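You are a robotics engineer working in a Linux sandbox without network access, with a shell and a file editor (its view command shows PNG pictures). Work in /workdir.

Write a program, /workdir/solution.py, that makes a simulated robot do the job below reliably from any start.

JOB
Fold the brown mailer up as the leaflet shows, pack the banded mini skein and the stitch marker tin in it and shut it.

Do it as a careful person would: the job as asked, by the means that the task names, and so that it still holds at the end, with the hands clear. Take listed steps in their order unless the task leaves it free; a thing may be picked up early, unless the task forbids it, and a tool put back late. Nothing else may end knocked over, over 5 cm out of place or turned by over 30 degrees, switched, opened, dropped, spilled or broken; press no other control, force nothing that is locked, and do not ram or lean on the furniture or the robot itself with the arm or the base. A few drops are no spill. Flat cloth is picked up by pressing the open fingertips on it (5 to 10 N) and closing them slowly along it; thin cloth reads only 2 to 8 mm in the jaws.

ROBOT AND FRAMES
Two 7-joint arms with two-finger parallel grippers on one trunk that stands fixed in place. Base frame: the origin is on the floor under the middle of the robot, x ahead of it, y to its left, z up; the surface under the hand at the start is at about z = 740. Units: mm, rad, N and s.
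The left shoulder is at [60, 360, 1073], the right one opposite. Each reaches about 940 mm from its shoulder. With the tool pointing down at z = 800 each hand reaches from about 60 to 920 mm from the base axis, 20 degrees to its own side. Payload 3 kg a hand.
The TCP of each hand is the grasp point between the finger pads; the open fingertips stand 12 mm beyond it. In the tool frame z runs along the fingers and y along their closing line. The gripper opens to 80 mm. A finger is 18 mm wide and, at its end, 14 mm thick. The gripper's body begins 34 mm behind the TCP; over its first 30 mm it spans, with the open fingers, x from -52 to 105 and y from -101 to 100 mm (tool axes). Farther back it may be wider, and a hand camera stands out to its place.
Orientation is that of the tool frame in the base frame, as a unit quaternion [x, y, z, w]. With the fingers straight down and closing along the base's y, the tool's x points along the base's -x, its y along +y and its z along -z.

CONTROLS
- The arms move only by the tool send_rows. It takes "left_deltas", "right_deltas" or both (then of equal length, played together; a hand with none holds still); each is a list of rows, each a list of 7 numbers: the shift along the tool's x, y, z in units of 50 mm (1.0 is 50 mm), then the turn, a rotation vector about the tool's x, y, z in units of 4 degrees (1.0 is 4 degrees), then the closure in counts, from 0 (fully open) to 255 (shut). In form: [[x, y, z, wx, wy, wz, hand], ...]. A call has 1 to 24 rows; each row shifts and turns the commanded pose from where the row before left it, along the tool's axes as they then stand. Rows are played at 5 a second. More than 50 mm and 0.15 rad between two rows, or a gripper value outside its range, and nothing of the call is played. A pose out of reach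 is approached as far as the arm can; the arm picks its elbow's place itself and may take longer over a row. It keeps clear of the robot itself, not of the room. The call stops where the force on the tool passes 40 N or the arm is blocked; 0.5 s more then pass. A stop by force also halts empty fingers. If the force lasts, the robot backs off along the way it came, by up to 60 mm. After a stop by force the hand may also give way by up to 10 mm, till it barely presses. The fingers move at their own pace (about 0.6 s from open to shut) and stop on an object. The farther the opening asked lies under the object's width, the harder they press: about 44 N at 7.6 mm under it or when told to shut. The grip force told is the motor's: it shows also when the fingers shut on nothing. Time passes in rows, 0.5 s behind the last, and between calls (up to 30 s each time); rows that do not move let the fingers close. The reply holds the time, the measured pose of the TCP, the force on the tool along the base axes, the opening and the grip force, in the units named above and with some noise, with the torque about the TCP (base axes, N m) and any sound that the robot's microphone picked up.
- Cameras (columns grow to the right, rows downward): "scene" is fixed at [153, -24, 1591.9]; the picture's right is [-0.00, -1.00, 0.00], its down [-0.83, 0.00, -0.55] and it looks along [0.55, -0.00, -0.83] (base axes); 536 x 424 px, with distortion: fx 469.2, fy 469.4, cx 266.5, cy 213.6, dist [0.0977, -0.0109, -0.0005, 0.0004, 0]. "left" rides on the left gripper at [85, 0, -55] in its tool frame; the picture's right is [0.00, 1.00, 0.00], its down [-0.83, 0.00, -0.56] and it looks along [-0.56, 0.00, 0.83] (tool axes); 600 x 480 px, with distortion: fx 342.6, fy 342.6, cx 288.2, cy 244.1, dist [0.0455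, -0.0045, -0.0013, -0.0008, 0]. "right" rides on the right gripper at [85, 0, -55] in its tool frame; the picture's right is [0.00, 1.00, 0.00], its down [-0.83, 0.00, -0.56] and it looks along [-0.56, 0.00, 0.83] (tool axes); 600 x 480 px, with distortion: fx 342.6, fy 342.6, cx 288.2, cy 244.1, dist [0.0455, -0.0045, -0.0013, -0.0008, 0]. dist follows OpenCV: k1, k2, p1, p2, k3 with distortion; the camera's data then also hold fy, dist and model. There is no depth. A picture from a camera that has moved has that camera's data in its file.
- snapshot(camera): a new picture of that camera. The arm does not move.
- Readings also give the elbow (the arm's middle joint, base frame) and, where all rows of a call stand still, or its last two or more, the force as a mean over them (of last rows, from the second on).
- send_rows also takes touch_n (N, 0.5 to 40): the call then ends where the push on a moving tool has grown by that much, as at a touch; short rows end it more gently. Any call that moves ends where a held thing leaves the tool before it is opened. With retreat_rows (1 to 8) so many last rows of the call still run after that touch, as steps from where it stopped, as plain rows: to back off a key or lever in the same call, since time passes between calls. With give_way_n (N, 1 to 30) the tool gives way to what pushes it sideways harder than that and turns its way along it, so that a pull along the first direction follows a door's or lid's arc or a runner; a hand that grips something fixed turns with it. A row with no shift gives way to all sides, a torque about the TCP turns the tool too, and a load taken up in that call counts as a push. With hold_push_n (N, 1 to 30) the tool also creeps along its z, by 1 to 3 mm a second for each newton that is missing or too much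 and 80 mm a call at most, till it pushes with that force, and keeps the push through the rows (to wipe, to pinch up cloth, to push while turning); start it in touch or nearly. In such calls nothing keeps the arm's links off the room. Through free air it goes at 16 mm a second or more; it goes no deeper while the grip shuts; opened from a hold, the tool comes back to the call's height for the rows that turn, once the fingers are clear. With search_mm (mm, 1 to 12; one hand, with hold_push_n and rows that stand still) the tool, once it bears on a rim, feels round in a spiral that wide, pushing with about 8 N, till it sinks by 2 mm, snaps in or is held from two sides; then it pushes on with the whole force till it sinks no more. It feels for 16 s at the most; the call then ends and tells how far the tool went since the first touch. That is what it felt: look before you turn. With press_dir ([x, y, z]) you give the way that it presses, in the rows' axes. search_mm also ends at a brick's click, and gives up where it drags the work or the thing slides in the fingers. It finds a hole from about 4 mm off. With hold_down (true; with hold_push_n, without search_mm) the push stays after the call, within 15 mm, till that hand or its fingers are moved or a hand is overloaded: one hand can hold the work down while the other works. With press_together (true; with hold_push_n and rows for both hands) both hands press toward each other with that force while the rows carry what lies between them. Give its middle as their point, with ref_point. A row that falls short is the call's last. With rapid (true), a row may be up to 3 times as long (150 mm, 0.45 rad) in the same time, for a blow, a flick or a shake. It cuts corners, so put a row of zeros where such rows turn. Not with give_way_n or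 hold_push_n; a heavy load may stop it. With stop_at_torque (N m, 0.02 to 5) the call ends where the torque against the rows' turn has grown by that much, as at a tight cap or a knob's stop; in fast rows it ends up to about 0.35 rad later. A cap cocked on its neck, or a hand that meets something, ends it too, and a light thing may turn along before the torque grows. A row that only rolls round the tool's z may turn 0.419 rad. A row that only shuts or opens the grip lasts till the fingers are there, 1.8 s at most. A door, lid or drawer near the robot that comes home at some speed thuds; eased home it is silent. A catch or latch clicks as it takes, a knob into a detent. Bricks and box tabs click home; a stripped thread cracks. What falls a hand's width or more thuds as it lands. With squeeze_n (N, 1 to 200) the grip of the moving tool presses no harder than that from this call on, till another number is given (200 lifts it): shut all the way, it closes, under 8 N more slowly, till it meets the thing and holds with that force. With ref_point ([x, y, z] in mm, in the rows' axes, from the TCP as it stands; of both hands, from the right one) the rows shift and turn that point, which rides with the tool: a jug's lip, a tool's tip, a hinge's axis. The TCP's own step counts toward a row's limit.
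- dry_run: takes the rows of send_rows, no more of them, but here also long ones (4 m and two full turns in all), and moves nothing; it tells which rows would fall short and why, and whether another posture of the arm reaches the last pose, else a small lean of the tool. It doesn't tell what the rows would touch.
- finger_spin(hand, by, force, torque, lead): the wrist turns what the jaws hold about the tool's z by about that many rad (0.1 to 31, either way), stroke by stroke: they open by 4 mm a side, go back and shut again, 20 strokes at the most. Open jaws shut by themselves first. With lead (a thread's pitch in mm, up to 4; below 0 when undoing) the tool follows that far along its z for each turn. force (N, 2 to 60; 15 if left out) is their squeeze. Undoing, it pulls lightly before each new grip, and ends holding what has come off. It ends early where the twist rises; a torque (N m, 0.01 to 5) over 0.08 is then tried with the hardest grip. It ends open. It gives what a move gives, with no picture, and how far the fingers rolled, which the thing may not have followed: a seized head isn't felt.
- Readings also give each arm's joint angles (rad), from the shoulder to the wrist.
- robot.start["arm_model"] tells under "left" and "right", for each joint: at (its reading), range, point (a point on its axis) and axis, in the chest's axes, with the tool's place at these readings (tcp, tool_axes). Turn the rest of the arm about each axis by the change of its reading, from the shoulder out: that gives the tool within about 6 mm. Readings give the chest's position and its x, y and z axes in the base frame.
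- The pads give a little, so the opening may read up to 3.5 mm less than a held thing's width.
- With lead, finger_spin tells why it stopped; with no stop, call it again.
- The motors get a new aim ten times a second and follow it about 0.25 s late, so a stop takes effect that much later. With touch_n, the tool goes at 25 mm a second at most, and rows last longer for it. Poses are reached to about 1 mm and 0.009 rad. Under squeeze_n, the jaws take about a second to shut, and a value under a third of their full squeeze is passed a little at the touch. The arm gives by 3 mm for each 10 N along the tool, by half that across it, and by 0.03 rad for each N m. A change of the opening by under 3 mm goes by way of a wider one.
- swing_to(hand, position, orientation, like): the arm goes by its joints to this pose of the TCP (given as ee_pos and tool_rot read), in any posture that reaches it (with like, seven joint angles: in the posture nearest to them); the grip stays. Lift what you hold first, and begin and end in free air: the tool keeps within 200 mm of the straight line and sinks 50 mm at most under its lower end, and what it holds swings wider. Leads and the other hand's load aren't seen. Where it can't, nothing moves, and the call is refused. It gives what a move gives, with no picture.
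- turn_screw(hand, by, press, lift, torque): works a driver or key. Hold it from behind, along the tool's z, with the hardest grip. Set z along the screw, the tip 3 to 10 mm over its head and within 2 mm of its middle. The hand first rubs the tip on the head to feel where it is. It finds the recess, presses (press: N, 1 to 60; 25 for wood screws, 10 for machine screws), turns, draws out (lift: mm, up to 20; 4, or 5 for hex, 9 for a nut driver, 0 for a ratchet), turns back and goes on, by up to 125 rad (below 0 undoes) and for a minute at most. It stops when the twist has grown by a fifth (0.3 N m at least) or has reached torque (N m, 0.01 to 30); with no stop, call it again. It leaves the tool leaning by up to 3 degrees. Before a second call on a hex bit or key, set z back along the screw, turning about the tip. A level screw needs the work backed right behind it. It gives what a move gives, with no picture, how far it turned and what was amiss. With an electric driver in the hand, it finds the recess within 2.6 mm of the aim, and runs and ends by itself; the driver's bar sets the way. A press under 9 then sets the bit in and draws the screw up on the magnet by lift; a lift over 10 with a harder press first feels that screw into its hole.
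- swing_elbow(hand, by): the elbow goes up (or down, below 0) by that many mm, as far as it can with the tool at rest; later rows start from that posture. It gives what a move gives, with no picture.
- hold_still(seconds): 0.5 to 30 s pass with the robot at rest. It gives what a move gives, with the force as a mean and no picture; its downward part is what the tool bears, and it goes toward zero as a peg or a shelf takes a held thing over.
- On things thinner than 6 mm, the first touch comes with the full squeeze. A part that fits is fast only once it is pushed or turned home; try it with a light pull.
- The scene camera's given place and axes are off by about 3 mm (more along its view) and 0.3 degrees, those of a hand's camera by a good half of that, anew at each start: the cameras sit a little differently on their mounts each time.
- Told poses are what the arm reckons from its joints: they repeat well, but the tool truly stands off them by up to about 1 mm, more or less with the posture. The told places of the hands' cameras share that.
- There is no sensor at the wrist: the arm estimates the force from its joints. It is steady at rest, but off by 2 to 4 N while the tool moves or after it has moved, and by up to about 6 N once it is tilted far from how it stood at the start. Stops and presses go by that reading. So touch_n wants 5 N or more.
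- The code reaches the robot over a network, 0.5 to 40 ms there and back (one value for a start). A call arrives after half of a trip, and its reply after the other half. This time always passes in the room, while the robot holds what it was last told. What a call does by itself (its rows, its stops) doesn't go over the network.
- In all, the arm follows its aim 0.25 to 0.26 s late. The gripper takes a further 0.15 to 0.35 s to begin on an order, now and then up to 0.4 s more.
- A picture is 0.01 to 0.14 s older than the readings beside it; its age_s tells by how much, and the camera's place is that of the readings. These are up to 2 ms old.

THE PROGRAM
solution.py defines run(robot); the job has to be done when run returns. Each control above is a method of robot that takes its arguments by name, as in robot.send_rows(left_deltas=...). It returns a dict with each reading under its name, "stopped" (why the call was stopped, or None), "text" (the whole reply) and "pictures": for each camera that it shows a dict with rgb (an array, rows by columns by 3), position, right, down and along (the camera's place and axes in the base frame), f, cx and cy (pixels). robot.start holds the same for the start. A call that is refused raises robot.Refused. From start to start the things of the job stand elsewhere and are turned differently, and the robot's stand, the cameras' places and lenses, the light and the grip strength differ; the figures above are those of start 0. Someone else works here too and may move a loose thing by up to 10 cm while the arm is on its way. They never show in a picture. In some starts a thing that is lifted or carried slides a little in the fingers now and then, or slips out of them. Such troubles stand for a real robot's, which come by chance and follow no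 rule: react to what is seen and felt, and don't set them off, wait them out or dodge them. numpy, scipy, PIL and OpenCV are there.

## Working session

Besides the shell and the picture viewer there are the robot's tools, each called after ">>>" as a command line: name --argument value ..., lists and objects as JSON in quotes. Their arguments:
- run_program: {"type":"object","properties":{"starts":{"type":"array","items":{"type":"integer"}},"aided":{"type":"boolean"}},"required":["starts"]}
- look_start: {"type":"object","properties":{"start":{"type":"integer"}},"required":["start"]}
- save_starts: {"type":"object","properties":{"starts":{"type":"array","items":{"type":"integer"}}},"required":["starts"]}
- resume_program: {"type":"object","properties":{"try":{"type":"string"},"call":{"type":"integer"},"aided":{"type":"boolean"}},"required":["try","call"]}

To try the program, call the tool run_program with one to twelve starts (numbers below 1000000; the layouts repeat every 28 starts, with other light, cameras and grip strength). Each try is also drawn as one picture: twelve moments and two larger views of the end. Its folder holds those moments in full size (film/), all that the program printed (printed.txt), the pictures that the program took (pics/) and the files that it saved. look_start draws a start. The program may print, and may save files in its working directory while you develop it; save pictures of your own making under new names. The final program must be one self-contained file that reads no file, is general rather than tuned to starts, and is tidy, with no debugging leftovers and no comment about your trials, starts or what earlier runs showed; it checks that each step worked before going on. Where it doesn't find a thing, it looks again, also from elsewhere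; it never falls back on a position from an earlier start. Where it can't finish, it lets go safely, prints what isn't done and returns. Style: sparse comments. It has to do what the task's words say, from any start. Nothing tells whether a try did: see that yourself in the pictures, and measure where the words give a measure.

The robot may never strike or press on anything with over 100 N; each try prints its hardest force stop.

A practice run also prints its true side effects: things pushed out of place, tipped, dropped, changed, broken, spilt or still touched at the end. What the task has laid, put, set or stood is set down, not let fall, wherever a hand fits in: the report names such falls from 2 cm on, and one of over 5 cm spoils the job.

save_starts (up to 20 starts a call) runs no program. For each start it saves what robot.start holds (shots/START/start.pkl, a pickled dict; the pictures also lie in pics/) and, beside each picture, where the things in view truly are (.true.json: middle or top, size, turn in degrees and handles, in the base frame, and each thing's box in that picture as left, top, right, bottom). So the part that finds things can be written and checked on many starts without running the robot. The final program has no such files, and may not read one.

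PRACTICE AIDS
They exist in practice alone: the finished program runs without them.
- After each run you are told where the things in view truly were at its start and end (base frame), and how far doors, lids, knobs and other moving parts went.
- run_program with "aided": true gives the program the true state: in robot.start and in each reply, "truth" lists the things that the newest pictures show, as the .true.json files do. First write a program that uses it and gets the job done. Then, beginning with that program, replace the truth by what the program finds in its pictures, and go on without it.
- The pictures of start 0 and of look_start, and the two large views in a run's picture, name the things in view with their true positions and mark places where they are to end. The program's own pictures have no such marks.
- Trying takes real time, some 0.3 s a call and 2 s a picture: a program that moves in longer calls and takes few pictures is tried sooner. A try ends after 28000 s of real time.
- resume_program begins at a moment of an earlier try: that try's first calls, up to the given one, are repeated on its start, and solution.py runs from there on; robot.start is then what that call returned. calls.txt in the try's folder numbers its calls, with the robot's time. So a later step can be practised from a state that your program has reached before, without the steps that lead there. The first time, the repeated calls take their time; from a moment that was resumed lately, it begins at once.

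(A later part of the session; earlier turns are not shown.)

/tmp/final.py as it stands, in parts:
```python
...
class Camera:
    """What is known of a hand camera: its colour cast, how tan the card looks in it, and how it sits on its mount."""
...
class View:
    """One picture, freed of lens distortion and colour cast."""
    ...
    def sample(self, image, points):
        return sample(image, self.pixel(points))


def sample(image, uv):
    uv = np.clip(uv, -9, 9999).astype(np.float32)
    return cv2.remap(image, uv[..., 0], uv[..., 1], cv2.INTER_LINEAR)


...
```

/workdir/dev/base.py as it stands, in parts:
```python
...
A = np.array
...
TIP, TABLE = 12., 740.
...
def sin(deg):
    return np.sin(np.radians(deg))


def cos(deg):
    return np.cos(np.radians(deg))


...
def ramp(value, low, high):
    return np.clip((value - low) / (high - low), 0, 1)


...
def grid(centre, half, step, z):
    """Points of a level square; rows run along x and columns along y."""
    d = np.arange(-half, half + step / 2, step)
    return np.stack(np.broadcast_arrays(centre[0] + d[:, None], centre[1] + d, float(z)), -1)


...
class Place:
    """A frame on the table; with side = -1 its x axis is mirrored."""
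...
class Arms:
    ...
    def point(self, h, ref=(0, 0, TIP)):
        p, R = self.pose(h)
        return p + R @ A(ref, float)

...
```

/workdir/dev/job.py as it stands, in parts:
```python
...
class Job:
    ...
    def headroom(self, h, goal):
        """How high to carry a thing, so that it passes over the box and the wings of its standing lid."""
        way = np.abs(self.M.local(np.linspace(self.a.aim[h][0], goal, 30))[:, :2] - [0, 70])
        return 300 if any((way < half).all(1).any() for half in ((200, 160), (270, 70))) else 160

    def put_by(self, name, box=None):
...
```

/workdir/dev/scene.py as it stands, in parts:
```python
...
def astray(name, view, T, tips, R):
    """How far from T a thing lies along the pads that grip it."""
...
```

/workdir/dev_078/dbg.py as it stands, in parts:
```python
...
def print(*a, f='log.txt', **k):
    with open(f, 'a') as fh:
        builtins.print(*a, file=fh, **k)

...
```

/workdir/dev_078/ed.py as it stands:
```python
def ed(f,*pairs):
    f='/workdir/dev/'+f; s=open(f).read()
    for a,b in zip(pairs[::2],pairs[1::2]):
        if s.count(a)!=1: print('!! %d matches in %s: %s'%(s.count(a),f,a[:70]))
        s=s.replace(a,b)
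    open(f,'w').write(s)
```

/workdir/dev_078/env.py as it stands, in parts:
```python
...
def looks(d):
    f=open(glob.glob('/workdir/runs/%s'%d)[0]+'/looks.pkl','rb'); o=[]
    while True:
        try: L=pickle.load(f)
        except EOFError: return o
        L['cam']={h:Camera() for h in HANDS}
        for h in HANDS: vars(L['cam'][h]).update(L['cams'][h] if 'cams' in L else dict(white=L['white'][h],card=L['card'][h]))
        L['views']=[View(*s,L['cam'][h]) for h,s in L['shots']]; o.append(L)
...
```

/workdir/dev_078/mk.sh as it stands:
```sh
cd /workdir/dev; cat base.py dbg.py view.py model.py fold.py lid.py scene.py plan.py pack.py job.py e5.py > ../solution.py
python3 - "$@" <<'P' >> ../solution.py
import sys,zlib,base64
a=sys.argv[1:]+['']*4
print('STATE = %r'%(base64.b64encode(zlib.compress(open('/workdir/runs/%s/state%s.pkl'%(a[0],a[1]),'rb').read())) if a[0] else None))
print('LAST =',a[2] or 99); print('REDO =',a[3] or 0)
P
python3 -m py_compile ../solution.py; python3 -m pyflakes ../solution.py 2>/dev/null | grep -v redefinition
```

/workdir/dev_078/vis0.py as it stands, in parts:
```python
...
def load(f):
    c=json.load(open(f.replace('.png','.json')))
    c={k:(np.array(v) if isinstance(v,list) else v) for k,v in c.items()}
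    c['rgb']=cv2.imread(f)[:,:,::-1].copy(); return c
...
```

```bash
cd /workdir; awk '/STEP 8/,0' runs/094_start52056/log.txt | grep -v DRIFT | cut -c1-200 | head -40; ls runs/094_start52056/pics | grep png | tail -150 | head -30 | tr '\n' ' '; cat dev/scene.py dev/view.py
```

```text
STEP 8 packing the tin after call 292
293 568s stand l(-562 -121 289.8)w80.0  
295 573s take r(355 96 65.2)w80.0  
297 574s take r(356 95 38.9)w62.1  
298 576s take r(356 96 9.1)w62.1  
299 579s take r(356 96 9.0)w46.4  
ASTRAY tin 0
301 580s take r(356 95 24.4)w46.4 |T 645 -228 764 y150 t0 
302 586s pack r(204 -20 258.7)w33.6 |T 517 -45 749 y-68 t180 heard: thud stopped in row 24 (right hand): the held thing left the tool; the commanded pose is now the measured one
Hitch: stopped in row 24 (right hand): the held thing left the tool; the commanded pose is now the measured one
303 587s let_go r(205 -20 258.4)w57.6  
304 588s let_go r(205 -20 268.8)w57.6  
305 589s let_go r(205 -20 268.7)w79.7  
306 590s let_go l(-561 -121 290.1)w80.0  
307 591s let_go l(-561 -121 300.1)w80.0  
308 592s let_go l(-561 -121 299.8)w80.0  
309 595s stand l(-188 -69 269.8)w80.0 r(188 -69 270.5)w79.7  
LOOK  -0.2 0.4 0.1 
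314 601s overview l(-190 217 379.1)w80.0 r(305 147 379.9)w79.7  
317 604s overview l(-298 -51 379.6)w80.0 r(266 -130 379.7)w79.7  
320 607s overview l(-436 120 380.0)w80.0 r(40 54 379.4)w79.7  
323 612s overview l(59 51 380.7)w80.0 r(534 -16 380.5)w79.7  
326 615s stand l(-189 -67 270.6)w80.0 r(187 -68 270.3)w79.7  
LOOK  -0.2 0.5 0.1 
331 621s overview l(-190 217 379.4)w80.0 r(306 147 379.9)w79.7  
334 624s overview l(-298 -51 380.4)w80.0 r(267 -130 379.9)w79.7  
337 627s overview l(-436 121 379.3)w80.0 r(39 53 378.8)w79.7  
340 632s overview l(59 51 380.6)w80.0 r(533 -15 380.7)w79.7  
344 637s stand l(-188 -68 270.2)w80.0 r(190 -70 269.4)w79.7  
LOOK  -0.2 0.6 0.1 
Hitch: the tin is not in sight
350 642s let_go r(190 -70 269.5)w79.7  
351 643s let_go r(192 -71 279.3)w79.7  
352 644s let_go r(192 -71 279.1)w79.7  
353 645s let_go l(-188 -68 270.3)w80.0  
354 645s let_go l(-191 -70 280.3)w80.0  
355 646s let_go l(-191 -70 280.2)w80.0  
356 648s stand l(-187 -68 270.3)w80.0 r(188 -69 270.1)w79.7  
LOOK  -0.3 0.4 0.1 
361 654s overview l(-190 217 380.1)w80.0 r(305 147 380.3)w79.7  
065_left.png 084_right.png 085_left.png 088_right.png 089_left.png 091_right.png 092_left.png 111_right.png 112_left.png 148_right.png 149_left.png 178_right.png 179_left.png 207_right.png 208_left.png 225_right.png 226_left.png 265_right.png 266_left.png 305_right.png 306_left.png 310_left.png 314_left.png 321_right.png 335_right.png 336_left.png 341_right.png 345_right.png 357_right.png 358_left.png 

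# Finding things on the table

TINT = {'skein': lambda rgb: ramp(purple(rgb), .05, .15), 'tin': lambda rgb: ramp(teal(rgb), .03, .12)}
TINTED = {'skein': [corners((17 * end, 52 * end), (-14, 14), (-14, 5)) for end in (-1, 1)],
          'tin': [A([(23 * cos(t), 23 * sin(t), 0) for t in range(0, 360, 30)])]}


def match(score, points, shape, yaws, ring):
    """The best place for a shape in a map, and its worth: the mean score within it less that round it."""
    step = points[1, 0, 0] - points[0, 0, 0]
    around = (cv2.distanceTransform(np.uint8(shape == 0), cv2.DIST_L2, 3) * step <= ring) & (shape == 0)
    stencil, n, best = np.float32(shape / shape.sum() - around / around.sum()), len(shape), (-9, None)
    for yaw in yaws:
        turned = cv2.warpAffine(stencil, cv2.getRotationMatrix2D((n // 2, n // 2), float(yaw), 1), (n, n))
        _, worth, _, (j, i) = cv2.minMaxLoc(cv2.filter2D(np.float32(score), -1, turned, borderType=cv2.BORDER_CONSTANT))
        if worth > best[0]:
            best = worth, Place(points[i, j], yaw)
    return best


def find_thing(name, views, centre=(650, 0), half=700):
    step = 3 if half > 200 else 1
    points = grid(centre, half, step, TABLE + 17)
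    x, y, _ = np.abs(np.moveaxis(grid((0, 0), 75, step, 0), -1, 0))
    if name == 'tin':
        # Its lid may glare in any one picture, so each picture counts.
        shape, yaws, ring, groups = np.hypot(x, y) < 22.5, [0], 10, [[v] for v in views]
    else:
        shape, yaws, ring, groups = (x > 17) & (x < 54) & (y < 16), range(0, 180, 2 * step), 17, [views]
    score = np.max([TINT[name](rgb) * seen for rgb, seen in (mosaic(group, points) for group in groups)], 0)
    worth, place = match(score, points, shape * 1., yaws, ring)
    return place if worth > .45 else None


def astray(name, view, T, tips, R):
    """How far from T a thing lies along the pads that grip it."""
    tint = (TINT[name](view.rgb) - .4) * view.clear

    def worth(shift):
        mask = np.zeros(tint.shape, np.uint8)
        for lump in TINTED[name]:
            cv2.fillConvexPoly(mask, cv2.convexHull(np.int32(view.pixel(T.world(lump + shift)))), 1)
        return (tint * mask).sum()
    along = A([1, 0, 0]) if name == 'skein' else R[:, 0]
    return np.linalg.norm(max((tips * [1, 1, 0] + d * along for d in range(-57, 58, 3)), key=worth))


def find_blank(views):
    points = grid((650, 0), 700, 7, TABLE + 3)
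    rgb, seen = mosaic(views, points)
    shape = Mailer(x=0, y=0, z=0, yaw=0).mask(lambda p: p[:, 1::-1] / 7 + 48, (97, 97))
    _, M = match(ramp(tan(rgb), .06, .13) * seen, points, shape * 1., range(0, 360, 3), 28)
    blank = Mailer(**pose_of(M)).fit(views, dict(x=15, y=15, yaw=4))
    return blank if blank.share > .6 else None


def patches(mask):
    """The measures of the connected patch that each pixel lies in; not a number outside all patches."""
    solid = cv2.morphologyEx(np.uint8(mask), cv2.MORPH_OPEN, np.ones((5, 5), np.uint8))
    _, patch, stats, _ = cv2.connectedComponentsWithStats(solid)
    return np.where(patch[..., None] > 0, stats[patch], np.nan)


class Table:
    """What a look from above tells of the table's edges and of the things to be left alone."""

    def __init__(self, views, blank, things):
        self.points = grid((650, 0), 800, 4, TABLE)
        xy = self.points[..., :2]
        rgb, seen = mosaic(views, self.points)
        colour = np.ptp(rgb, axis=-1) / (rgb.max(-1) + 8) * seen
        bare = seen & (colour < .13) & (rgb.min(-1) > 55)
        own = self.spread(blank.mask(self.pixel, seen.shape)) < 10
        for name, T in things.items():
            x, y, _ = np.abs(np.moveaxis(T.local(self.points), -1, 0))
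            own |= np.hypot(np.maximum(x - 40 * (name == 'skein'), 0), y) < 45
        top = bare & (patches(bare | own)[..., cv2.CC_STAT_AREA] > 3000)
        self.edges = self.find_edges(top, seen & ~bare & ~own & (purple(rgb) < .02), blank.place().world(PIVOT)[:2])
        other = np.uint8(((colour > .2) | (tan(rgb) > .05)) & seen & ~own & (self.margin(xy) > 12))
        other = cv2.morphologyEx(other, cv2.MORPH_OPEN, np.ones((4, 4), np.uint8))
        self.leaflet = self.find_leaflet(views, ~own & (self.margin(xy) > 0))
        self.distance = np.float32(self.spread(other) - self.spread(1 - other))
        self.bare = np.float32(self.spread(cv2.medianBlur(np.uint8(~bare & ~own), 5)))

    @staticmethod
    def spread(mask):
        return 4 * np.minimum(cv2.distanceTransform(np.uint8(mask == 0), cv2.DIST_L2, 5), 999)

    def pixel(self, points):
        return (points[..., :2] - self.points[0, 0, :2])[..., ::-1] / 4

    def find_edges(self, top, brown, inside):
        """The longest straight border between table top and floor, and those at right angles to it."""
        floor = patches(brown)[..., cv2.CC_STAT_TOP] < self.pixel(inside)[1]
        slope = np.stack(np.gradient(cv2.GaussianBlur(np.float32(floor) - top, (0, 0), 2)), -1)
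        border = top & (self.spread(floor) < 7) & (np.linalg.norm(slope, axis=-1) > .2)
        at = self.points[border][:, :2] - inside
        outward = slope[border] / np.linalg.norm(slope[border], axis=1, keepdims=True)

        def line(angle):
            normal = A([cos(angle), sin(angle)])
            counts, _ = np.histogram((at @ normal)[outward @ normal > .95], np.arange(60, 600, 2))
            votes = np.convolve(counts, np.ones(3), 'same')
            return votes.max(), angle, normal, inside @ normal + 63 + 2 * votes.argmax()
        main = max(map(line, np.arange(0, 360, .5)), key=lambda l: l[0])
        return [l[2:] for l in map(line, main[1] + A([0, 90, 270])) if l[0] > 15]

    def find_leaflet(self, views, where):
        """The middle of the leaflet's foot, found by its lowest row of drawings; y points behind it."""
        points = self.points + 42 * UP
        rgb, seen = mosaic(views, points)
        x, y, _ = np.abs(np.moveaxis(grid((0, 0), 220, 4, 0), -1, 0))
        drawings = np.hypot(np.minimum(x, np.abs(x - 134)) / 54, y / 36) < 1
        worth, row = match(ramp(tan(rgb), .03, .09) * seen * where, points, drawings * 1., range(-180, 0, 2), 22)
        return Place(row.world([0, -28, -42]), row.yaw) if worth > .3 else None

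    def margin(self, points):
        """How far points lie within the table's edges."""
        return np.min([offset - points[..., :2] @ normal for normal, offset in self.edges + [(A([-1, 0]), -180)]], 0)

    def room(self, points):
        """How far points are from the leaflet, which leans back, and from the other things, which are low."""
        level = sample(self.distance, self.pixel(points).reshape(len(points), -1, 2)).reshape(points.shape[:-1])
        room = level + .7 * (points[..., 2] - TABLE)
        if self.leaflet:
            x, y, z = np.moveaxis(self.leaflet.local(points), -1, 0)
            room = np.minimum(room, np.max([np.abs(x) - 210, z * sin(30) - y * cos(30), z - 265, y - 193], 0))
        return room


# Pictures

class Camera:
    """What is known of a hand camera: its colour cast, how tan the card looks in it, and how it sits on its mount."""

    def __init__(self):
        self.white, self.card, self.mount = np.ones(3), .14, np.zeros(6)


class View:
    """One picture, freed of lens distortion and colour cast."""

    def __init__(self, shot, readings, camera, zoom=1):
        self.shot, self.camera = shot, camera
        lens = A([[shot['f'], 0, shot['cx']], [0, shot.get('fy', shot['f']), shot['cy']], [0, 0, 1]])
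        self.K, raw = np.diag([zoom, zoom, 1.]) @ lens, cv2.GaussianBlur(np.float32(shot['rgb']), (0, 0), .6 / zoom)
        self.align()
        size = [int(n * zoom) for n in raw.shape[1::-1]]
        maps = cv2.initUndistortRectifyMap(lens, A(shot.get('dist', [0] * 5), float), None, self.K, size, cv2.CV_32FC1)
        rgb = cv2.remap(raw, *maps, cv2.INTER_LINEAR, borderMode=cv2.BORDER_REPLICATE)
        self.rgb = np.minimum(rgb * np.float32(max(camera.white) / camera.white), 255)
        clear = cv2.remap(np.ones(raw.shape[:2], np.uint8), *maps, cv2.INTER_NEAREST)
        for part in robot_parts(readings):
            part = part[(part - self.eye) @ self.P[2] > 8]
            if len(part) > 2:
                cv2.fillConvexPoly(clear, cv2.convexHull(self.pixel(part).astype(np.int32)), 0)
        self.clear = cv2.erode(clear, np.ones((5, 5), np.uint8), borderValue=0).astype(np.float32)
        self.tan = tan(self.rgb) * np.float32(.14 / camera.card)
        self.card = (np.clip((self.tan - .095) / .03, -1, 1) * self.clear)[::2, ::2]

    def align(self):
        axes = A([self.shot[k] for k in ('right', 'down', 'along')], float)
        self.eye = self.shot['position'] + self.camera.mount[:3] @ axes
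        self.P = self.K @ cv2.Rodrigues(self.camera.mount[3:])[0] @ axes

    def pixel(self, points):
        q = (points - self.eye) @ self.P.T
        return q[..., :2] / np.maximum(q[..., 2:], 5)

    def sample(self, image, points):
        return sample(image, self.pixel(points))


def sample(image, uv):
    uv = np.clip(uv, -9, 9999).astype(np.float32)
    return cv2.remap(image, uv[..., 0], uv[..., 1], cv2.INTER_LINEAR)


def robot_parts(readings):
    """Corner points of convex lumps that cover the fingers, hands and forearms."""
    for h in HANDS:
        p, R = A(readings[h + '_ee_pos']), Rot.from_quat(readings[h + '_tool_rot']).as_matrix()
        w = readings[h + '_width'] / 2
        finger = np.vstack([corners((-10, 10), (w - 1, w + 16), (14,)), corners((-12, 12), (w - 1, w + 28), (-36,))])
        for part in (finger, finger * [1, -1, 1], corners((-22, 22), (-104, 104), (-33, -120)),
                     corners((-54, 0), (-18, 18), (-42, -85)), corners((-50, 50), (-50, 50), (-110, -270))):
            yield p + part @ R.T
        yield np.vstack([end + corners(*[(-55, 55)] * 3) for end in (A(readings[h + '_elbow']), p - 210 * R[:, 2])])


def tan(rgb):
    """Near 0.2 on the card, near 0 on the table."""
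    r, g, b = np.moveaxis(rgb, -1, 0)
    return np.minimum(g - b, 2.5 * (r - g)) / (g + b + 8)


def purple(rgb):
    r, g, b = np.moveaxis(rgb, -1, 0)
    return (np.minimum(r, b) - g) / (np.minimum(r, b) + g + 8)


def teal(rgb):
    r, g, b = np.moveaxis(rgb, -1, 0)
    return (np.minimum(g, b) - r) / (np.minimum(g, b) + r + 8)


def colour_cast(pictures):
    """The commonest tint of the bright, nearly grey pixels."""
    rgb = np.concatenate([cv2.blur(np.asarray(p, np.float32), (5, 5))[::4, ::4].reshape(-1, 3) for p in pictures]) + 1
    rgb = rgb[(rgb.min(1) > .7 * rgb.max(1)) & (rgb.min(1) > 60)]
    rgb = rgb[rgb.max(1) <= max(250, np.percentile(rgb.max(1), 30))]
    tint = rgb[rgb.min(1) >= np.median(rgb.min(1))]
    return np.median(tint / tint[:, 1:2], 0)


def mosaic(views, points):
    """The colour at each point, from the nearest camera that sees it, and whether any does."""
    near = A([(v.sample(v.clear, points) > .99) / np.linalg.norm(points - v.eye, axis=-1) for v in views])
    rgb = A([v.sample(v.rgb, points) for v in views])
    return np.take_along_axis(rgb, near.argmax(0)[None, ..., None], 0)[0], near.max(0) > 0
```

View /workdir/runs/094_start52056/film.png

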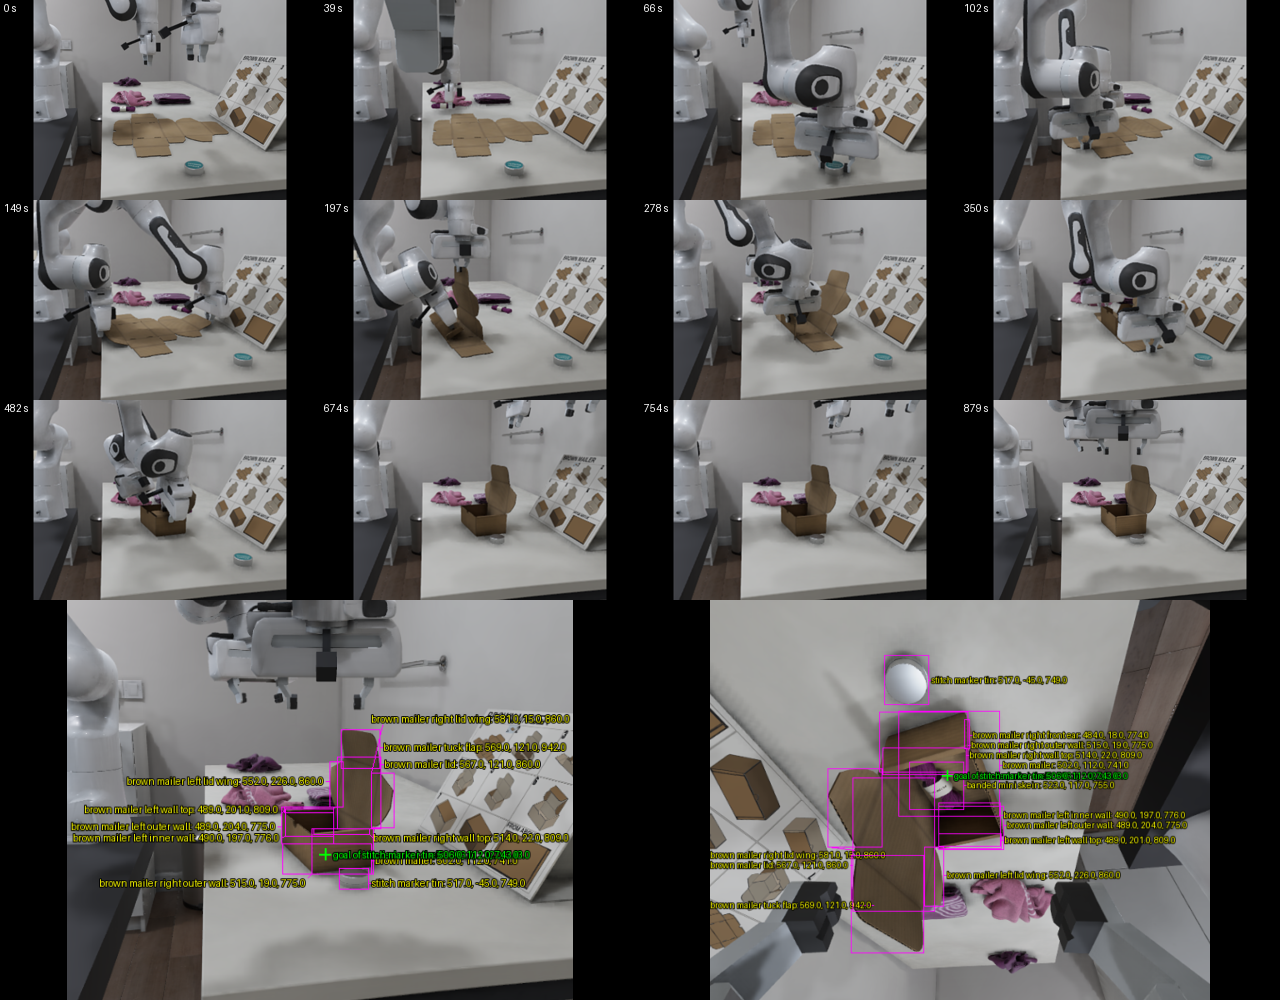

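```bash
cd /workdir; grep -H "left the tool" runs/0[7-9]*/log.txt | grep -v -E "lock|Hitch|roll_side" | cut -c1-175; grep -H -E "Hitch: the (tin|skein)" runs/0[7-9]*/log.txt | cut -d: -f3- | sort | uniq -c; python3 - <<'P'
from PIL import Image
import glob
fs=sorted(glob.glob('runs/094_start52056/pics/*.png'))
i=[k for k,f in enumerate(fs) if '357_right' in f][0]
n=fs[i:i+10]; print(n)
im=Image.new('RGB',(1800,960))
for j,k in enumerate([0,2,3,4,5,7]): im.paste(Image.open(n[k]),(j%3*600,j//3*480))
im.save('/tmp/m.png')
P
```

```text
runs/079_start233621/log.txt:291 570s pack l(668 101 164.8)w0.0  heard: thud stopped in row 10 (left hand): the held thing left the tool; the commanded pose is now the measure
runs/079_start617272/log.txt:15 24s take r(433 -264 20.4)w12.2  stopped in row 2 (right hand): the held thing left the tool; the commanded pose is now the measured one
runs/080_start362102/log.txt:288 567s pack r(434 -259 148.0)w22.6  heard: thud stopped in row 9 (right hand): the held thing left the tool; the commanded pose is now the measu
runs/087_start333490/log.txt:107 678s let_go r(41 -55 38.2)w26.7 lo=85 li=92 |M 482 125 741 y-82 t0 stopped in row 1 (left hand): the held thing left the tool; the commanded p
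runs/094_start52056/log.txt:302 586s pack r(204 -20 258.7)w33.6 |T 517 -45 749 y-68 t180 heard: thud stopped in row 24 (right hand): the held thing left the tool; the commande
      1  the skein is not gripped where it should be
      5  the skein is not in the fingers
      4  the skein was moved
      1  the tin is no longer there
      1  the tin is not gripped where it should be
      5  the tin is not in sight
      1  the tin is not in the fingers
      6  the tin was moved
['runs/094_start52056/pics/357_right.png', 'runs/094_start52056/pics/358_left.png', 'runs/094_start52056/pics/361_right.png', 'runs/094_start52056/pics/362_left.png', 'runs/094_start52056/pics/364_right.png', 'runs/094_start52056/pics/365_left.png', 'runs/094_start52056/pics/367_right.png', 'runs/094_start52056/pics/368_left.png', 'runs/094_start52056/pics/370_right.png', 'runs/094_start52056/pics/371_left.png']
```

View /tmp/m.png

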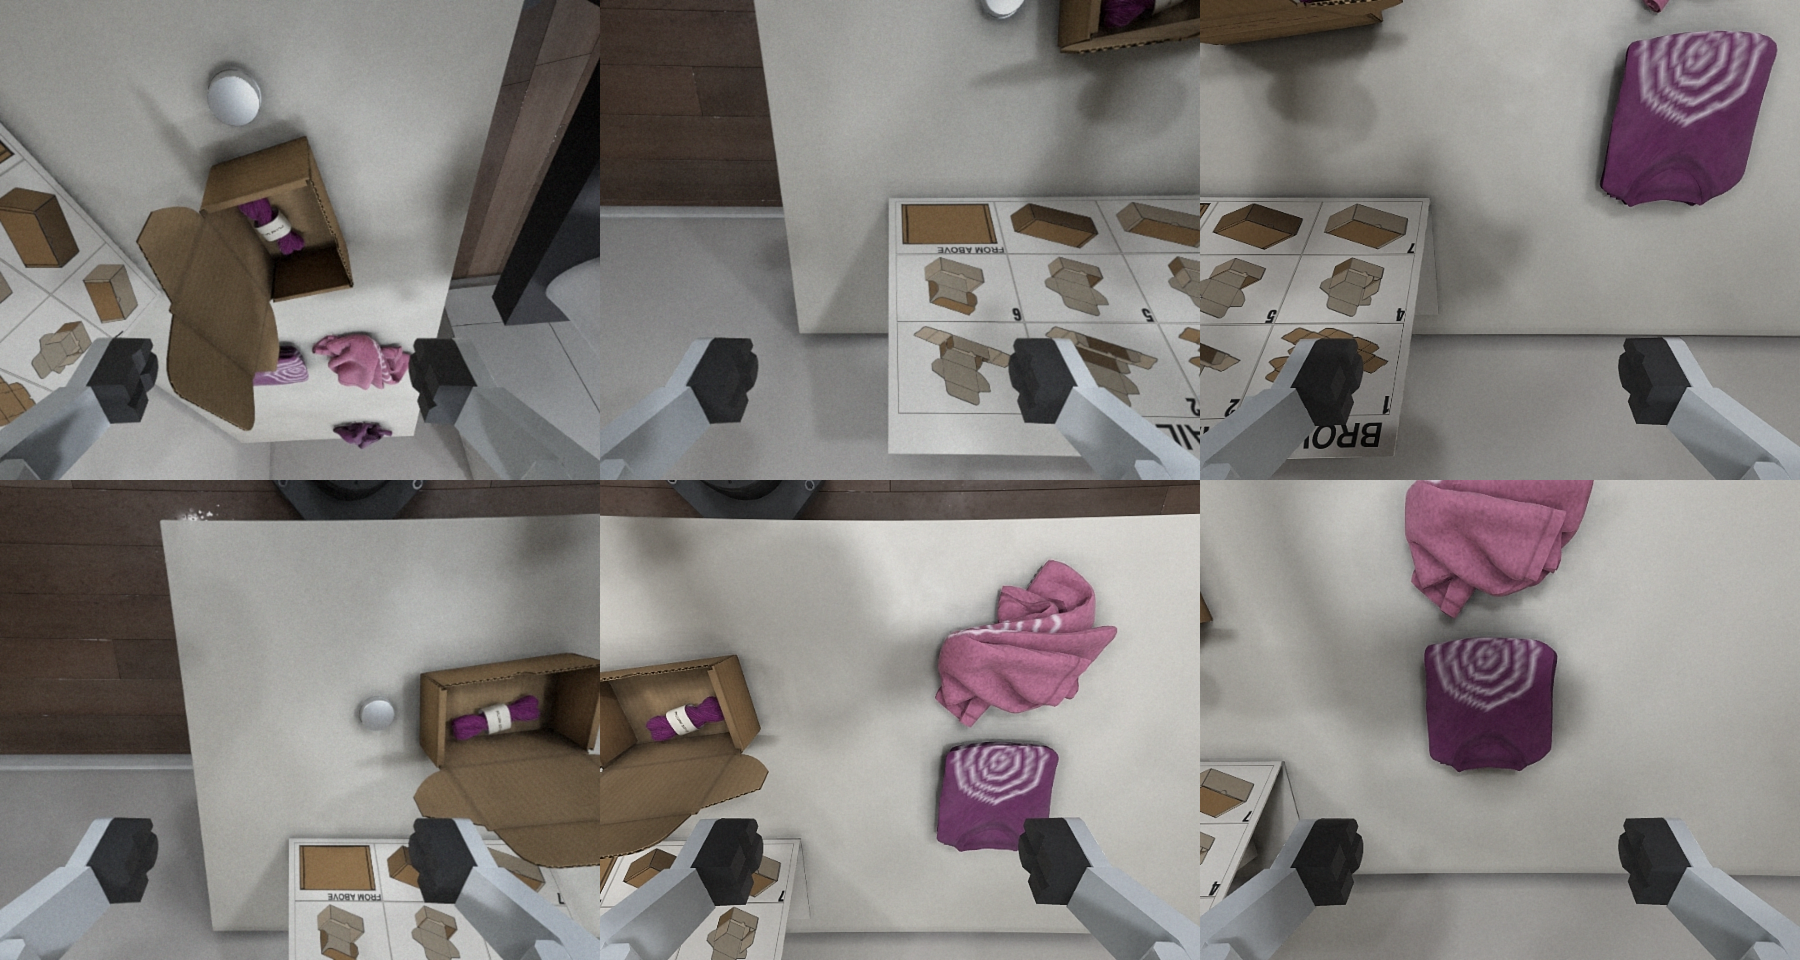

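```bash
cd /workdir/dev; cat > rd.py <<'P'
import os; os.environ['OMP_NUM_THREADS']='1'
for f in 'base view model scene'.split(): exec(open('/workdir/dev/%s.py'%f).read())
import pickle,glob,sys
cv2.setNumThreads(1)
def roundness(view, points):
    step = points[1, 0, 0] - points[0, 0, 0]
    rgb = cv2.GaussianBlur(view.sample(view.rgb, points), (0, 0), 1.5 / step) + 8
    slope = np.stack(np.gradient(np.log(rgb.mean(-1)), step), -1) @ [1, 1j]
    edges = slope ** 2 / (np.abs(slope) ** 2 + EPS**2) * (view.sample(view.clear, points) > .99)
    spoke = grid((0, 0), 30, step, 0) @ [1, 1j, 0]
    rim = np.abs(np.abs(spoke) - 23.5) < 1.5
    stencil = rim * np.exp(2j * np.angle(spoke)) / rim.sum()
    return sum(cv2.filter2D(part(edges).copy(), -1, part(stencil).copy()) for part in (np.real, np.imag)), np.ptp(rgb, axis=-1) / rgb.max(-1)
EPS=.01
def loads(p):
    with open(p,'rb') as f:
        while True:
            try: yield pickle.load(f)
            except EOFError: return
pts=grid((650,0),700,3,TABLE+17)
for d in sys.argv[1:]:
    hit,other=[],[]
    for k,L in enumerate(loads(d+'/looks.pkl')):
        if not L['things']['stitch marker tin']: continue
        if k>26: break
        T=A(L['things']['stitch marker tin']['centre'])*[1,L['flip'],1]
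        for h,s in L['shots']:
            c=Camera(); vars(c).update(L['cams'][h]); v=View(*s,c)
            r,col=roundness(v,pts); near=np.linalg.norm(pts[...,:2]-T[:2],axis=-1)<25
            if v.sample(v.clear,pts)[near].min()>.99 and r[near].max()>.3:
                i=np.unravel_index((r*near).argmax(),r.shape); hit.append('%.2f/%.2f/%d'%(r[i],col[i],np.linalg.norm(pts[i][:2]-T[:2])))
            o=r*~near*(col<.2); i=np.unravel_index(o.argmax(),r.shape); other.append((round(o[i],2),k,*pts[i][:2].astype(int).tolist()))
    print(d[-16:],' '.join(hit[-14:])); print('    other',[(float(o[0]),*o[1:]) for o in sorted(other)[::-1][:4]])
P
(python3 rd.py ../runs/094_* ../runs/078_start[1-3]* > /tmp/a.txt & python3 rd.py ../runs/078_start[5-9]* > /tmp/b.txt; wait; cat /tmp/a.txt /tmp/b.txt)
```

```text
s/094_start52056 0.77/0.39/2 0.65/0.62/3 0.70/0.09/1 0.30/0.40/23 0.64/0.07/2 0.73/0.05/1 0.67/0.04/2 0.67/0.09/1 0.31/0.41/19 0.66/0.07/1 0.71/0.05/1 0.67/0.04/2 0.72/0.09/1 0.33/0.41/15
    other [(0.74, 23, 589, -571), (0.73, 0, 583, -559), (0.72, 0, 586, 563), (0.71, 25, 589, -571)]
/094_start576281 0.77/0.34/4 0.48/0.45/3 0.68/0.52/1 0.38/0.07/7 0.42/0.38/7 0.88/0.50/5 0.45/0.54/7 0.84/0.47/5 0.30/0.44/22 0.57/0.47/2 0.30/0.39/22
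    other [(0.69, 0, 1030, 263), (0.68, 0, 1036, 278), (0.61, 9, 277, -271), (0.58, 8, 277, -271)]
/078_start126056 0.71/0.50/5 0.67/0.62/2 0.81/0.36/2 0.85/0.35/4 0.32/0.36/5 0.30/0.35/4 0.72/0.51/1 0.51/0.55/5 0.87/0.47/5 0.49/0.50/3 0.87/0.48/3 0.40/0.72/18 0.65/0.44/2
    other [(0.75, 0, 1066, 302), (0.61, 0, 1078, 320), (0.6, 24, 526, -121), (0.57, 12, 871, 410)]
/078_start236851 0.77/0.33/5 0.70/0.31/5 0.83/0.43/6 0.86/0.44/2 0.82/0.34/5 0.65/0.23/2 0.59/0.34/7 0.87/0.35/2 0.48/0.33/7 0.87/0.45/2 0.34/0.63/15 0.64/0.38/1 0.30/0.38/20
    other [(0.75, 0, 1039, 194), (0.67, 14, 1066, 185), (0.58, 22, 532, -166), (0.55, 21, 535, -166)]
/078_start334073 0.52/0.55/11 0.78/0.37/18 0.79/0.34/6 0.76/0.37/6 0.73/0.35/6 0.78/0.34/6 0.78/0.33/6 0.71/0.26/2 0.54/0.34/6 0.85/0.47/3 0.50/0.31/6 0.89/0.41/3 0.41/0.59/21 0.70/0.35/3
    other [(0.74, 0, 1039, 185), (0.62, 25, 520, -160), (0.61, 17, 1060, 173), (0.58, 10, 835, 302)]
s/078_start54698 0.79/0.38/5 0.72/0.36/5 0.78/0.36/2 0.78/0.37/5 0.78/0.37/2 0.79/0.37/5 0.79/0.37/5 0.76/0.65/4 0.74/0.35/2 0.63/0.32/7 0.75/0.35/5 0.63/0.31/7 0.85/0.30/6 0.60/0.15/21
    other [(0.72, 0, 739, 515), (0.66, 0, 742, 515), (0.57, 16, 478, 188), (0.56, 17, 544, -106)]
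/078_start781797 0.77/0.50/5 0.72/0.42/6 0.60/0.33/5 0.62/0.35/3 0.63/0.33/5 0.64/0.24/2 0.38/0.47/15 0.81/0.32/8 0.39/0.08/24 0.79/0.45/3 0.48/0.17/24 0.73/0.27/6
    other [(0.73, 0, 640, 518), (0.68, 0, 637, 515), (0.61, 11, 310, -223), (0.6, 16, 637, 425)]
/078_start794722 0.76/0.53/2 0.75/0.57/1 0.75/0.38/3 0.74/0.33/9 0.49/0.34/6 0.68/0.33/9 0.71/0.48/3 0.30/0.23/24 0.78/0.38/5 0.54/0.37/4 0.80/0.31/5 0.51/0.32/5 0.84/0.37/11 0.65/0.45/19
    other [(0.68, 0, 592, 470), (0.66, 0, 586, 464), (0.65, 20, 529, -148), (0.59, 10, 607, 314)]
s/078_start80672 0.77/0.55/4 0.73/0.54/2 0.58/0.29/7 0.61/0.30/9 0.62/0.30/9 0.61/0.30/9 0.61/0.30/9 0.64/0.30/9 0.68/0.58/0 0.64/0.31/7 0.69/0.33/5 0.75/0.43/2 0.64/0.30/7 0.71/0.33/3
    other [(0.73, 0, 592, -571), (0.73, 0, 586, 560), (0.72, 23, 589, -565), (0.72, 0, 586, -559)]
s/078_start86850 0.74/0.34/2 0.54/0.42/2 0.81/0.33/1 0.82/0.33/1 0.40/0.34/5 0.33/0.28/1 0.34/0.33/1 0.71/0.46/0 0.47/0.49/3 0.93/0.38/3 0.34/0.43/3 0.87/0.33/3 0.43/0.38/10 0.77/0.43/9
    other [(0.73, 0, 637, 515), (0.7, 0, 637, 515), (0.61, 11, 763, 434), (0.59, 23, 757, 437)]
```

```bash
cd /workdir/dev; python3 - <<'P'
s=open('rd.py').read()
a=s.index('    return sum(cv2.filter2D'); b=s.index('EPS=.01')
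s=s[:a]+'''    marks = np.maximum(ramp(np.abs(slope), .025, .05), ramp(np.ptp(rgb, axis=-1) / rgb.max(-1), .12, .2))
    face = np.abs(spoke) < 17
    return (cv2.filter2D(edges.real.copy(), -1, stencil.real.copy()) + cv2.filter2D(edges.imag.copy(), -1, stencil.imag.copy())
            - cv2.filter2D(marks, -1, face / face.sum())), np.ptp(rgb, axis=-1) / rgb.max(-1)
'''+s[b:]
s=s.replace("*(col<.2)","")
open('rd.py','w').write(s)
P
(python3 rd.py ../runs/094_* ../runs/078_start[1-3]* > /tmp/a.txt & python3 rd.py ../runs/078_start[5-9]* > /tmp/b.txt; wait; cat /tmp/a.txt /tmp/b.txt)
```

```text
s/094_start52056 0.33/0.03/20 0.70/0.09/1 0.64/0.07/2 0.73/0.05/1 0.67/0.04/2 0.67/0.09/1 0.66/0.07/1 0.71/0.05/1 0.67/0.04/2 0.72/0.09/1
    other [(0.5, 25, 307, -139), (0.49, 26, 751, 11), (0.49, 12, 634, 191), (0.49, 10, 634, 191)]
/094_start576281 0.38/0.07/7
    other [(0.57, 9, 277, -271), (0.55, 5, 622, -376), (0.55, 5, 277, -271), (0.53, 8, 277, -271)]
/078_start126056 
    other [(0.47, 13, 817, -196), (0.45, 9, 619, -331), (0.44, 5, 505, -205), (0.42, 14, 598, 68)]
/078_start236851 
    other [(0.51, 4, 721, -7), (0.5, 7, 718, -10), (0.48, 23, 199, -229), (0.48, 22, 199, -229)]
/078_start334073 0.55/0.03/24
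    other [(0.55, 14, 586, -478), (0.54, 12, 586, -478), (0.54, 6, 595, -484), (0.52, 9, 589, -478)]
s/078_start54698 
    other [(0.56, 16, 478, 188), (0.55, 8, 481, 185), (0.55, 7, 481, 185), (0.53, 12, 478, 188)]
/078_start781797 
    other [(0.61, 11, 310, -223), (0.59, 10, 310, -220), (0.55, 7, 313, -226), (0.51, 13, 628, -40)]
/078_start794722 
    other [(0.56, 10, 316, -262), (0.54, 16, 760, -301), (0.53, 24, 226, 143), (0.53, 20, 226, 143)]
s/078_start80672 0.33/0.07/23
    other [(0.48, 22, 634, 191), (0.47, 24, 634, 191), (0.47, 19, 637, 191), (0.47, 12, 634, 194)]
s/078_start86850 
    other [(0.57, 8, 307, 302), (0.53, 16, 538, 86), (0.52, 6, 739, -262), (0.51, 7, 307, 305)]
```

```bash
cd /workdir/dev; python3 - <<'P'
s=open('rd.py').read()
a=s.index('def roundness'); b=s.index('EPS=.01')
s=s[:a]+'''def roundness(view, points):
    step = points[1, 0, 0] - points[0, 0, 0]
    rgb = cv2.GaussianBlur(view.sample(view.rgb, points), (0, 0), 1.5 / step) + 8
    dx, dy = np.gradient(np.log(rgb.mean(-1)), step) * (view.sample(view.clear, points) > .99)
    marks = np.maximum(ramp(np.hypot(dx, dy), .025, .05), ramp(np.ptp(rgb, axis=-1) / rgb.max(-1), .12, .2))
    score = 0
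    for t in range(0, 360, 15):
        rim = ramp(np.abs(dx * cos(t) + dy * sin(t)) - 2.5 * np.abs(dy * cos(t) - dx * sin(t)), 0, .015)
        for part, r in ((rim, 23.5), (-marks, 12)):
            score += np.roll(part, (-round(r * cos(t) / step), -round(r * sin(t) / step)), (0, 1)) / 24
    return score, np.ptp(rgb, axis=-1) / rgb.max(-1)
'''+s[b:]
open('rd.py','w').write(s)
P
time (python3 rd.py ../runs/094_* ../runs/078_start[1-3]* > /tmp/a.txt & python3 rd.py ../runs/078_start[5-9]* > /tmp/b.txt; wait; cat /tmp/a.txt /tmp/b.txt)
```

```text
s/094_start52056 0.64/0.09/1 0.58/0.07/2 0.75/0.05/1 0.70/0.04/2 0.60/0.09/3 0.65/0.07/1 0.78/0.05/1 0.66/0.04/2 0.71/0.09/1
    other [(0.63, 15, 631, 194), (0.59, 19, 631, 194), (0.58, 12, 631, 194), (0.57, 14, 634, 191)]
/094_start576281 0.31/0.07/9
    other [(0.62, 5, 622, -382), (0.6, 9, 274, -271), (0.58, 5, 277, -268), (0.54, 9, 625, -382)]
/078_start126056 
    other [(0.47, 9, 619, -334), (0.46, 6, 619, -331), (0.42, 13, 817, -196), (0.4, 25, 451, -235)]
/078_start236851 
    other [(0.63, 4, 724, -4), (0.62, 7, 721, -7), (0.56, 14, 1063, 185), (0.44, 23, 406, -265)]
/078_start334073 0.63/0.03/24
    other [(0.64, 12, 589, -478), (0.62, 14, 589, -478), (0.59, 13, 589, -478), (0.57, 9, 592, -478)]
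s/078_start54698 
    other [(0.65, 16, 481, 191), (0.65, 9, 481, 188), (0.63, 17, 481, 191), (0.63, 12, 481, 191)]
/078_start781797 
    other [(0.69, 7, 310, -223), (0.65, 11, 307, -223), (0.6, 10, 310, -223), (0.51, 14, 628, -46)]
/078_start794722 
    other [(0.65, 16, 760, -304), (0.61, 20, 760, -307), (0.56, 15, 760, -307), (0.49, 9, 739, -331)]
s/078_start80672 
    other [(0.65, 22, 634, 191), (0.62, 6, 637, 191), (0.61, 12, 634, 197), (0.6, 24, 634, 194)]
s/078_start86850 
    other [(0.59, 6, 736, -262), (0.58, 4, 742, -265), (0.56, 8, 745, -268), (0.53, 7, 745, -268)]
real	0m41.428s
user	1m18.447s
sys	0m0.981s
```

```bash
cd /workdir/dev; python3 - <<'P'
import sys; sys.argv=['']
exec(open('rd.py').read())
from PIL import Image
C=[('094_start52056',15,631,194),('094_start576281',5,622,-382),('094_start576281',9,274,-271),('078_start236851',4,724,-4),('078_start334073',12,589,-478),('078_start54698',16,481,191),('078_start781797',7,310,-223),('078_start794722',16,760,-304),('094_start52056',24,517,45),('094_start52056',25,517,45)]
im=Image.new('RGB',(1250,500))
for n,(d,k,x,y) in enumerate(C):
    L=next(itertools.islice(loads('../runs/%s/looks.pkl'%d),k,None)); best=(-9,)
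    for h,s in L['shots']:
        c=Camera(); vars(c).update(L['cams'][h]); v=View(*s,c); P=grid((x,y),60,3,757)
        best=max(best,(roundness(v,P)[0][18:23,18:23].max(),v),key=lambda b:b[0])
    v=best[1]; print(round(best[0],2),round(np.linalg.norm(v.eye-[x,y,757])),round(v.eye[2]-757))
    im.paste(Image.fromarray(np.uint8(v.sample(v.rgb,grid((x,y),62,.5,757)))),(n%5*250,n//5*250))
im.save('/tmp/m.png')
P
```

```text
0.63 697 296
0.62 660 296
0.6 348 298
0.63 628 294
0.64 703 294
0.65 644 293
0.69 345 295
0.65 623 292
0.61 338 298
0.72 465 446
```

View /tmp/m.png

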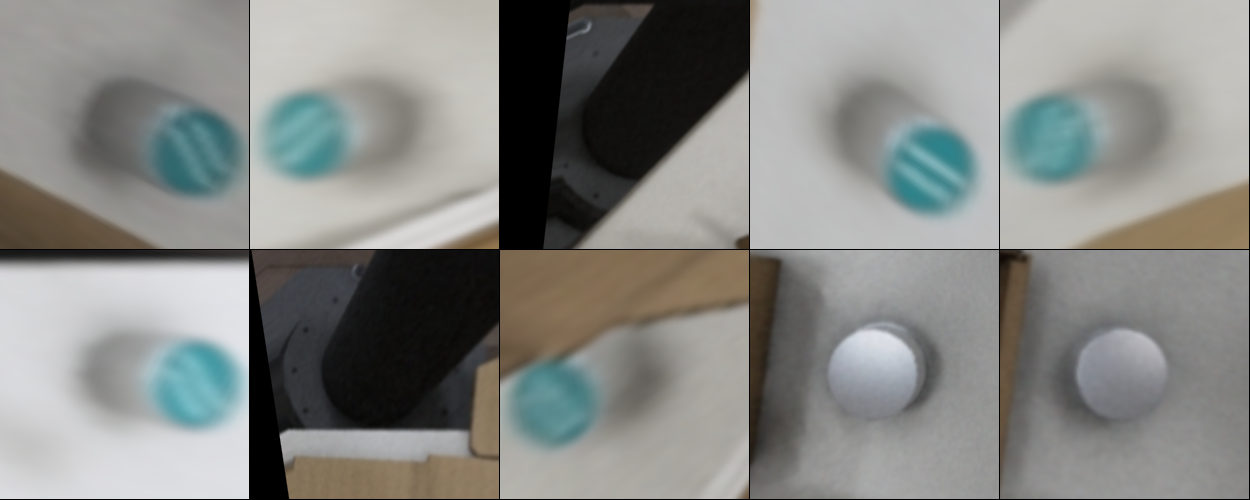

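```bash
cd /workdir/dev; python3 - <<'P'
from ed import ed
ed('scene.py', '''def find_thing(name,''', '''def roundness(view, points, step):
    """How clearly a picture shows, from above, a bright plain disc of the tin's size round each point."""
    rgb, ray = cv2.GaussianBlur(view.sample(view.rgb, points), (0, 0), 1.5 / step) + 8, view.eye - points
    seen = (view.sample(view.clear, points) > .99) & (ray[..., 2] > .62 * np.linalg.norm(ray, axis=-1))
    dx, dy = np.gradient(np.log(rgb.mean(-1)), step) * seen
    marks = np.max([ramp(np.hypot(dx, dy), .025, .05), ramp(np.ptp(rgb, axis=-1) / rgb.max(-1), .14, .22),
                    rgb.max(-1) < 60], 0)
    score = 0
    for t in range(0, 360, 15):
        rim = ramp(np.abs(dx * cos(t) + dy * sin(t)) - 2.5 * np.abs(dy * cos(t) - dx * sin(t)), 0, .015)
        for part, r in ((rim, 23.5), (-marks, 12)):
            score += np.roll(part, (-round(r * cos(t) / step), -round(r * sin(t) / step)), (0, 1)) / 24
    return score


def find_thing(name,''',
'''    return place if worth > .45 else None
''', '''    if name == 'tin' and worth <= .45:
        # After a fall it may lie with its bare bottom up.
        score = np.max([roundness(v, points, step) for v in views], 0)
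        worth, place = score.max(), Place(points.reshape(-1, 3)[score.argmax()], 0)
    return place if worth > .45 else None
''',
'''    """How far from T a thing lies along the pads that grip it."""''', '''    """How far from T a thing lies along the pads that grip it, as far as its colour tells."""''',
'''    return np.linalg.norm(max((tips * [1, 1, 0] + d * along for d in range(-57, 58, 3)), key=worth))
''', '''    shift = max((tips * [1, 1, 0] + d * along for d in range(-57, 58, 3)), key=worth)
    return np.linalg.norm(shift) * (worth(shift) > 0)
''')
ed('job.py', '''        return 300 if any((way < half).all(1).any() for half in ((200, 160), (270, 70))) else 160
''', '''        zones = [(200, 160)] + [(270, 70)] * (self.load[0] == 'skein')
        return 300 if any((way < half).all(1).any() for half in zones) else 160
''')
s=open('rd.py').read()
a=s.index('def roundness'); b=s.index('EPS=.01')
s=s[:a]+s[b:]
s=s.replace('r,col=roundness(v,pts);','r=col=roundness(v,pts,3);')
open('rd.py','w').write(s)
P
(python3 rd.py ../runs/094_* ../runs/078_start[1-3]* > /tmp/a.txt & python3 rd.py ../runs/078_start[5-9]* > /tmp/b.txt; wait; cat /tmp/a.txt /tmp/b.txt)
python3 - <<'P'
import sys; sys.argv=['']
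exec(open('/workdir/dev/rd.py').read())
src=open('/workdir/dev/scene.py').read(); a=src.index('def astray'); b=src.index('def find_blank')
exec(src[a:b].replace("return np.linalg.norm(shift) * (worth(shift) > 0)","return round(np.linalg.norm(shift)), round(worth(shift))"))
out={'tin':[],'skein':[]}
for f in sorted(glob.glob('/workdir/runs/0[789]*/astray.pkl')):
    for name,s,cam,o,yaw,g in loads(f):
        c=Camera(); vars(c).update(cam); out[name].append(astray(name,View(*s,c,.4),Place(o,yaw),*g))
for k,v in out.items(): print(k,len(v),sorted(v,key=lambda t:t[1])[:8],sorted(v)[-5:])
P
cd ..; sh dev/mk.sh 094_start52056 8 11
```

```text
s/094_start52056 0.64/0.64/1 0.58/0.58/2 0.75/0.75/1 0.70/0.70/2 0.60/0.60/3 0.65/0.65/1 0.78/0.78/1 0.66/0.66/2 0.71/0.71/1
    other [(0.48, 23, 625, -97), (0.46, 25, 625, -97), (0.45, 23, 622, -82), (0.44, 25, 307, -145)]
/094_start576281 
    other [(0.48, 0, 1030, 263), (0.45, 6, 529, -370), (0.43, 24, 403, -274), (0.41, 8, 331, -256)]
/078_start126056 
    other [(0.42, 19, 277, -202), (0.42, 18, 277, -202), (0.4, 25, 451, -235), (0.39, 24, 526, -121)]
/078_start236851 
    other [(0.44, 23, 406, -265), (0.42, 0, 718, -289), (0.41, 22, 484, -289), (0.4, 5, 598, -433)]
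/078_start334073 
    other [(0.45, 19, 508, -280), (0.42, 24, 508, -280), (0.42, 0, 1039, 185), (0.39, 15, 505, -280)]
s/078_start54698 
    other [(0.44, 10, 646, -34), (0.42, 23, 466, -238), (0.42, 11, 646, -43), (0.4, 5, 799, -169)]
/078_start781797 
    other [(0.51, 14, 628, -46), (0.49, 13, 631, -40), (0.4, 26, 313, 35), (0.4, 10, 367, 164)]
/078_start794722 
    other [(0.44, 13, 628, -79), (0.44, 6, 664, -205), (0.43, 14, 625, -85), (0.43, 1, 565, 266)]
s/078_start80672 
    other [(0.41, 17, 637, -427), (0.39, 23, 763, 11), (0.37, 22, 589, -199), (0.37, 12, 553, -235)]
s/078_start86850 
    other [(0.43, 14, 436, 251), (0.4, 7, 268, -178), (0.39, 10, 589, -10), (0.39, 8, 268, -175)]Traceback (most recent call last):
  File "<stdin>", line 7, in <module>
ValueError: not enough values to unpack (expected 6, got 5)
```

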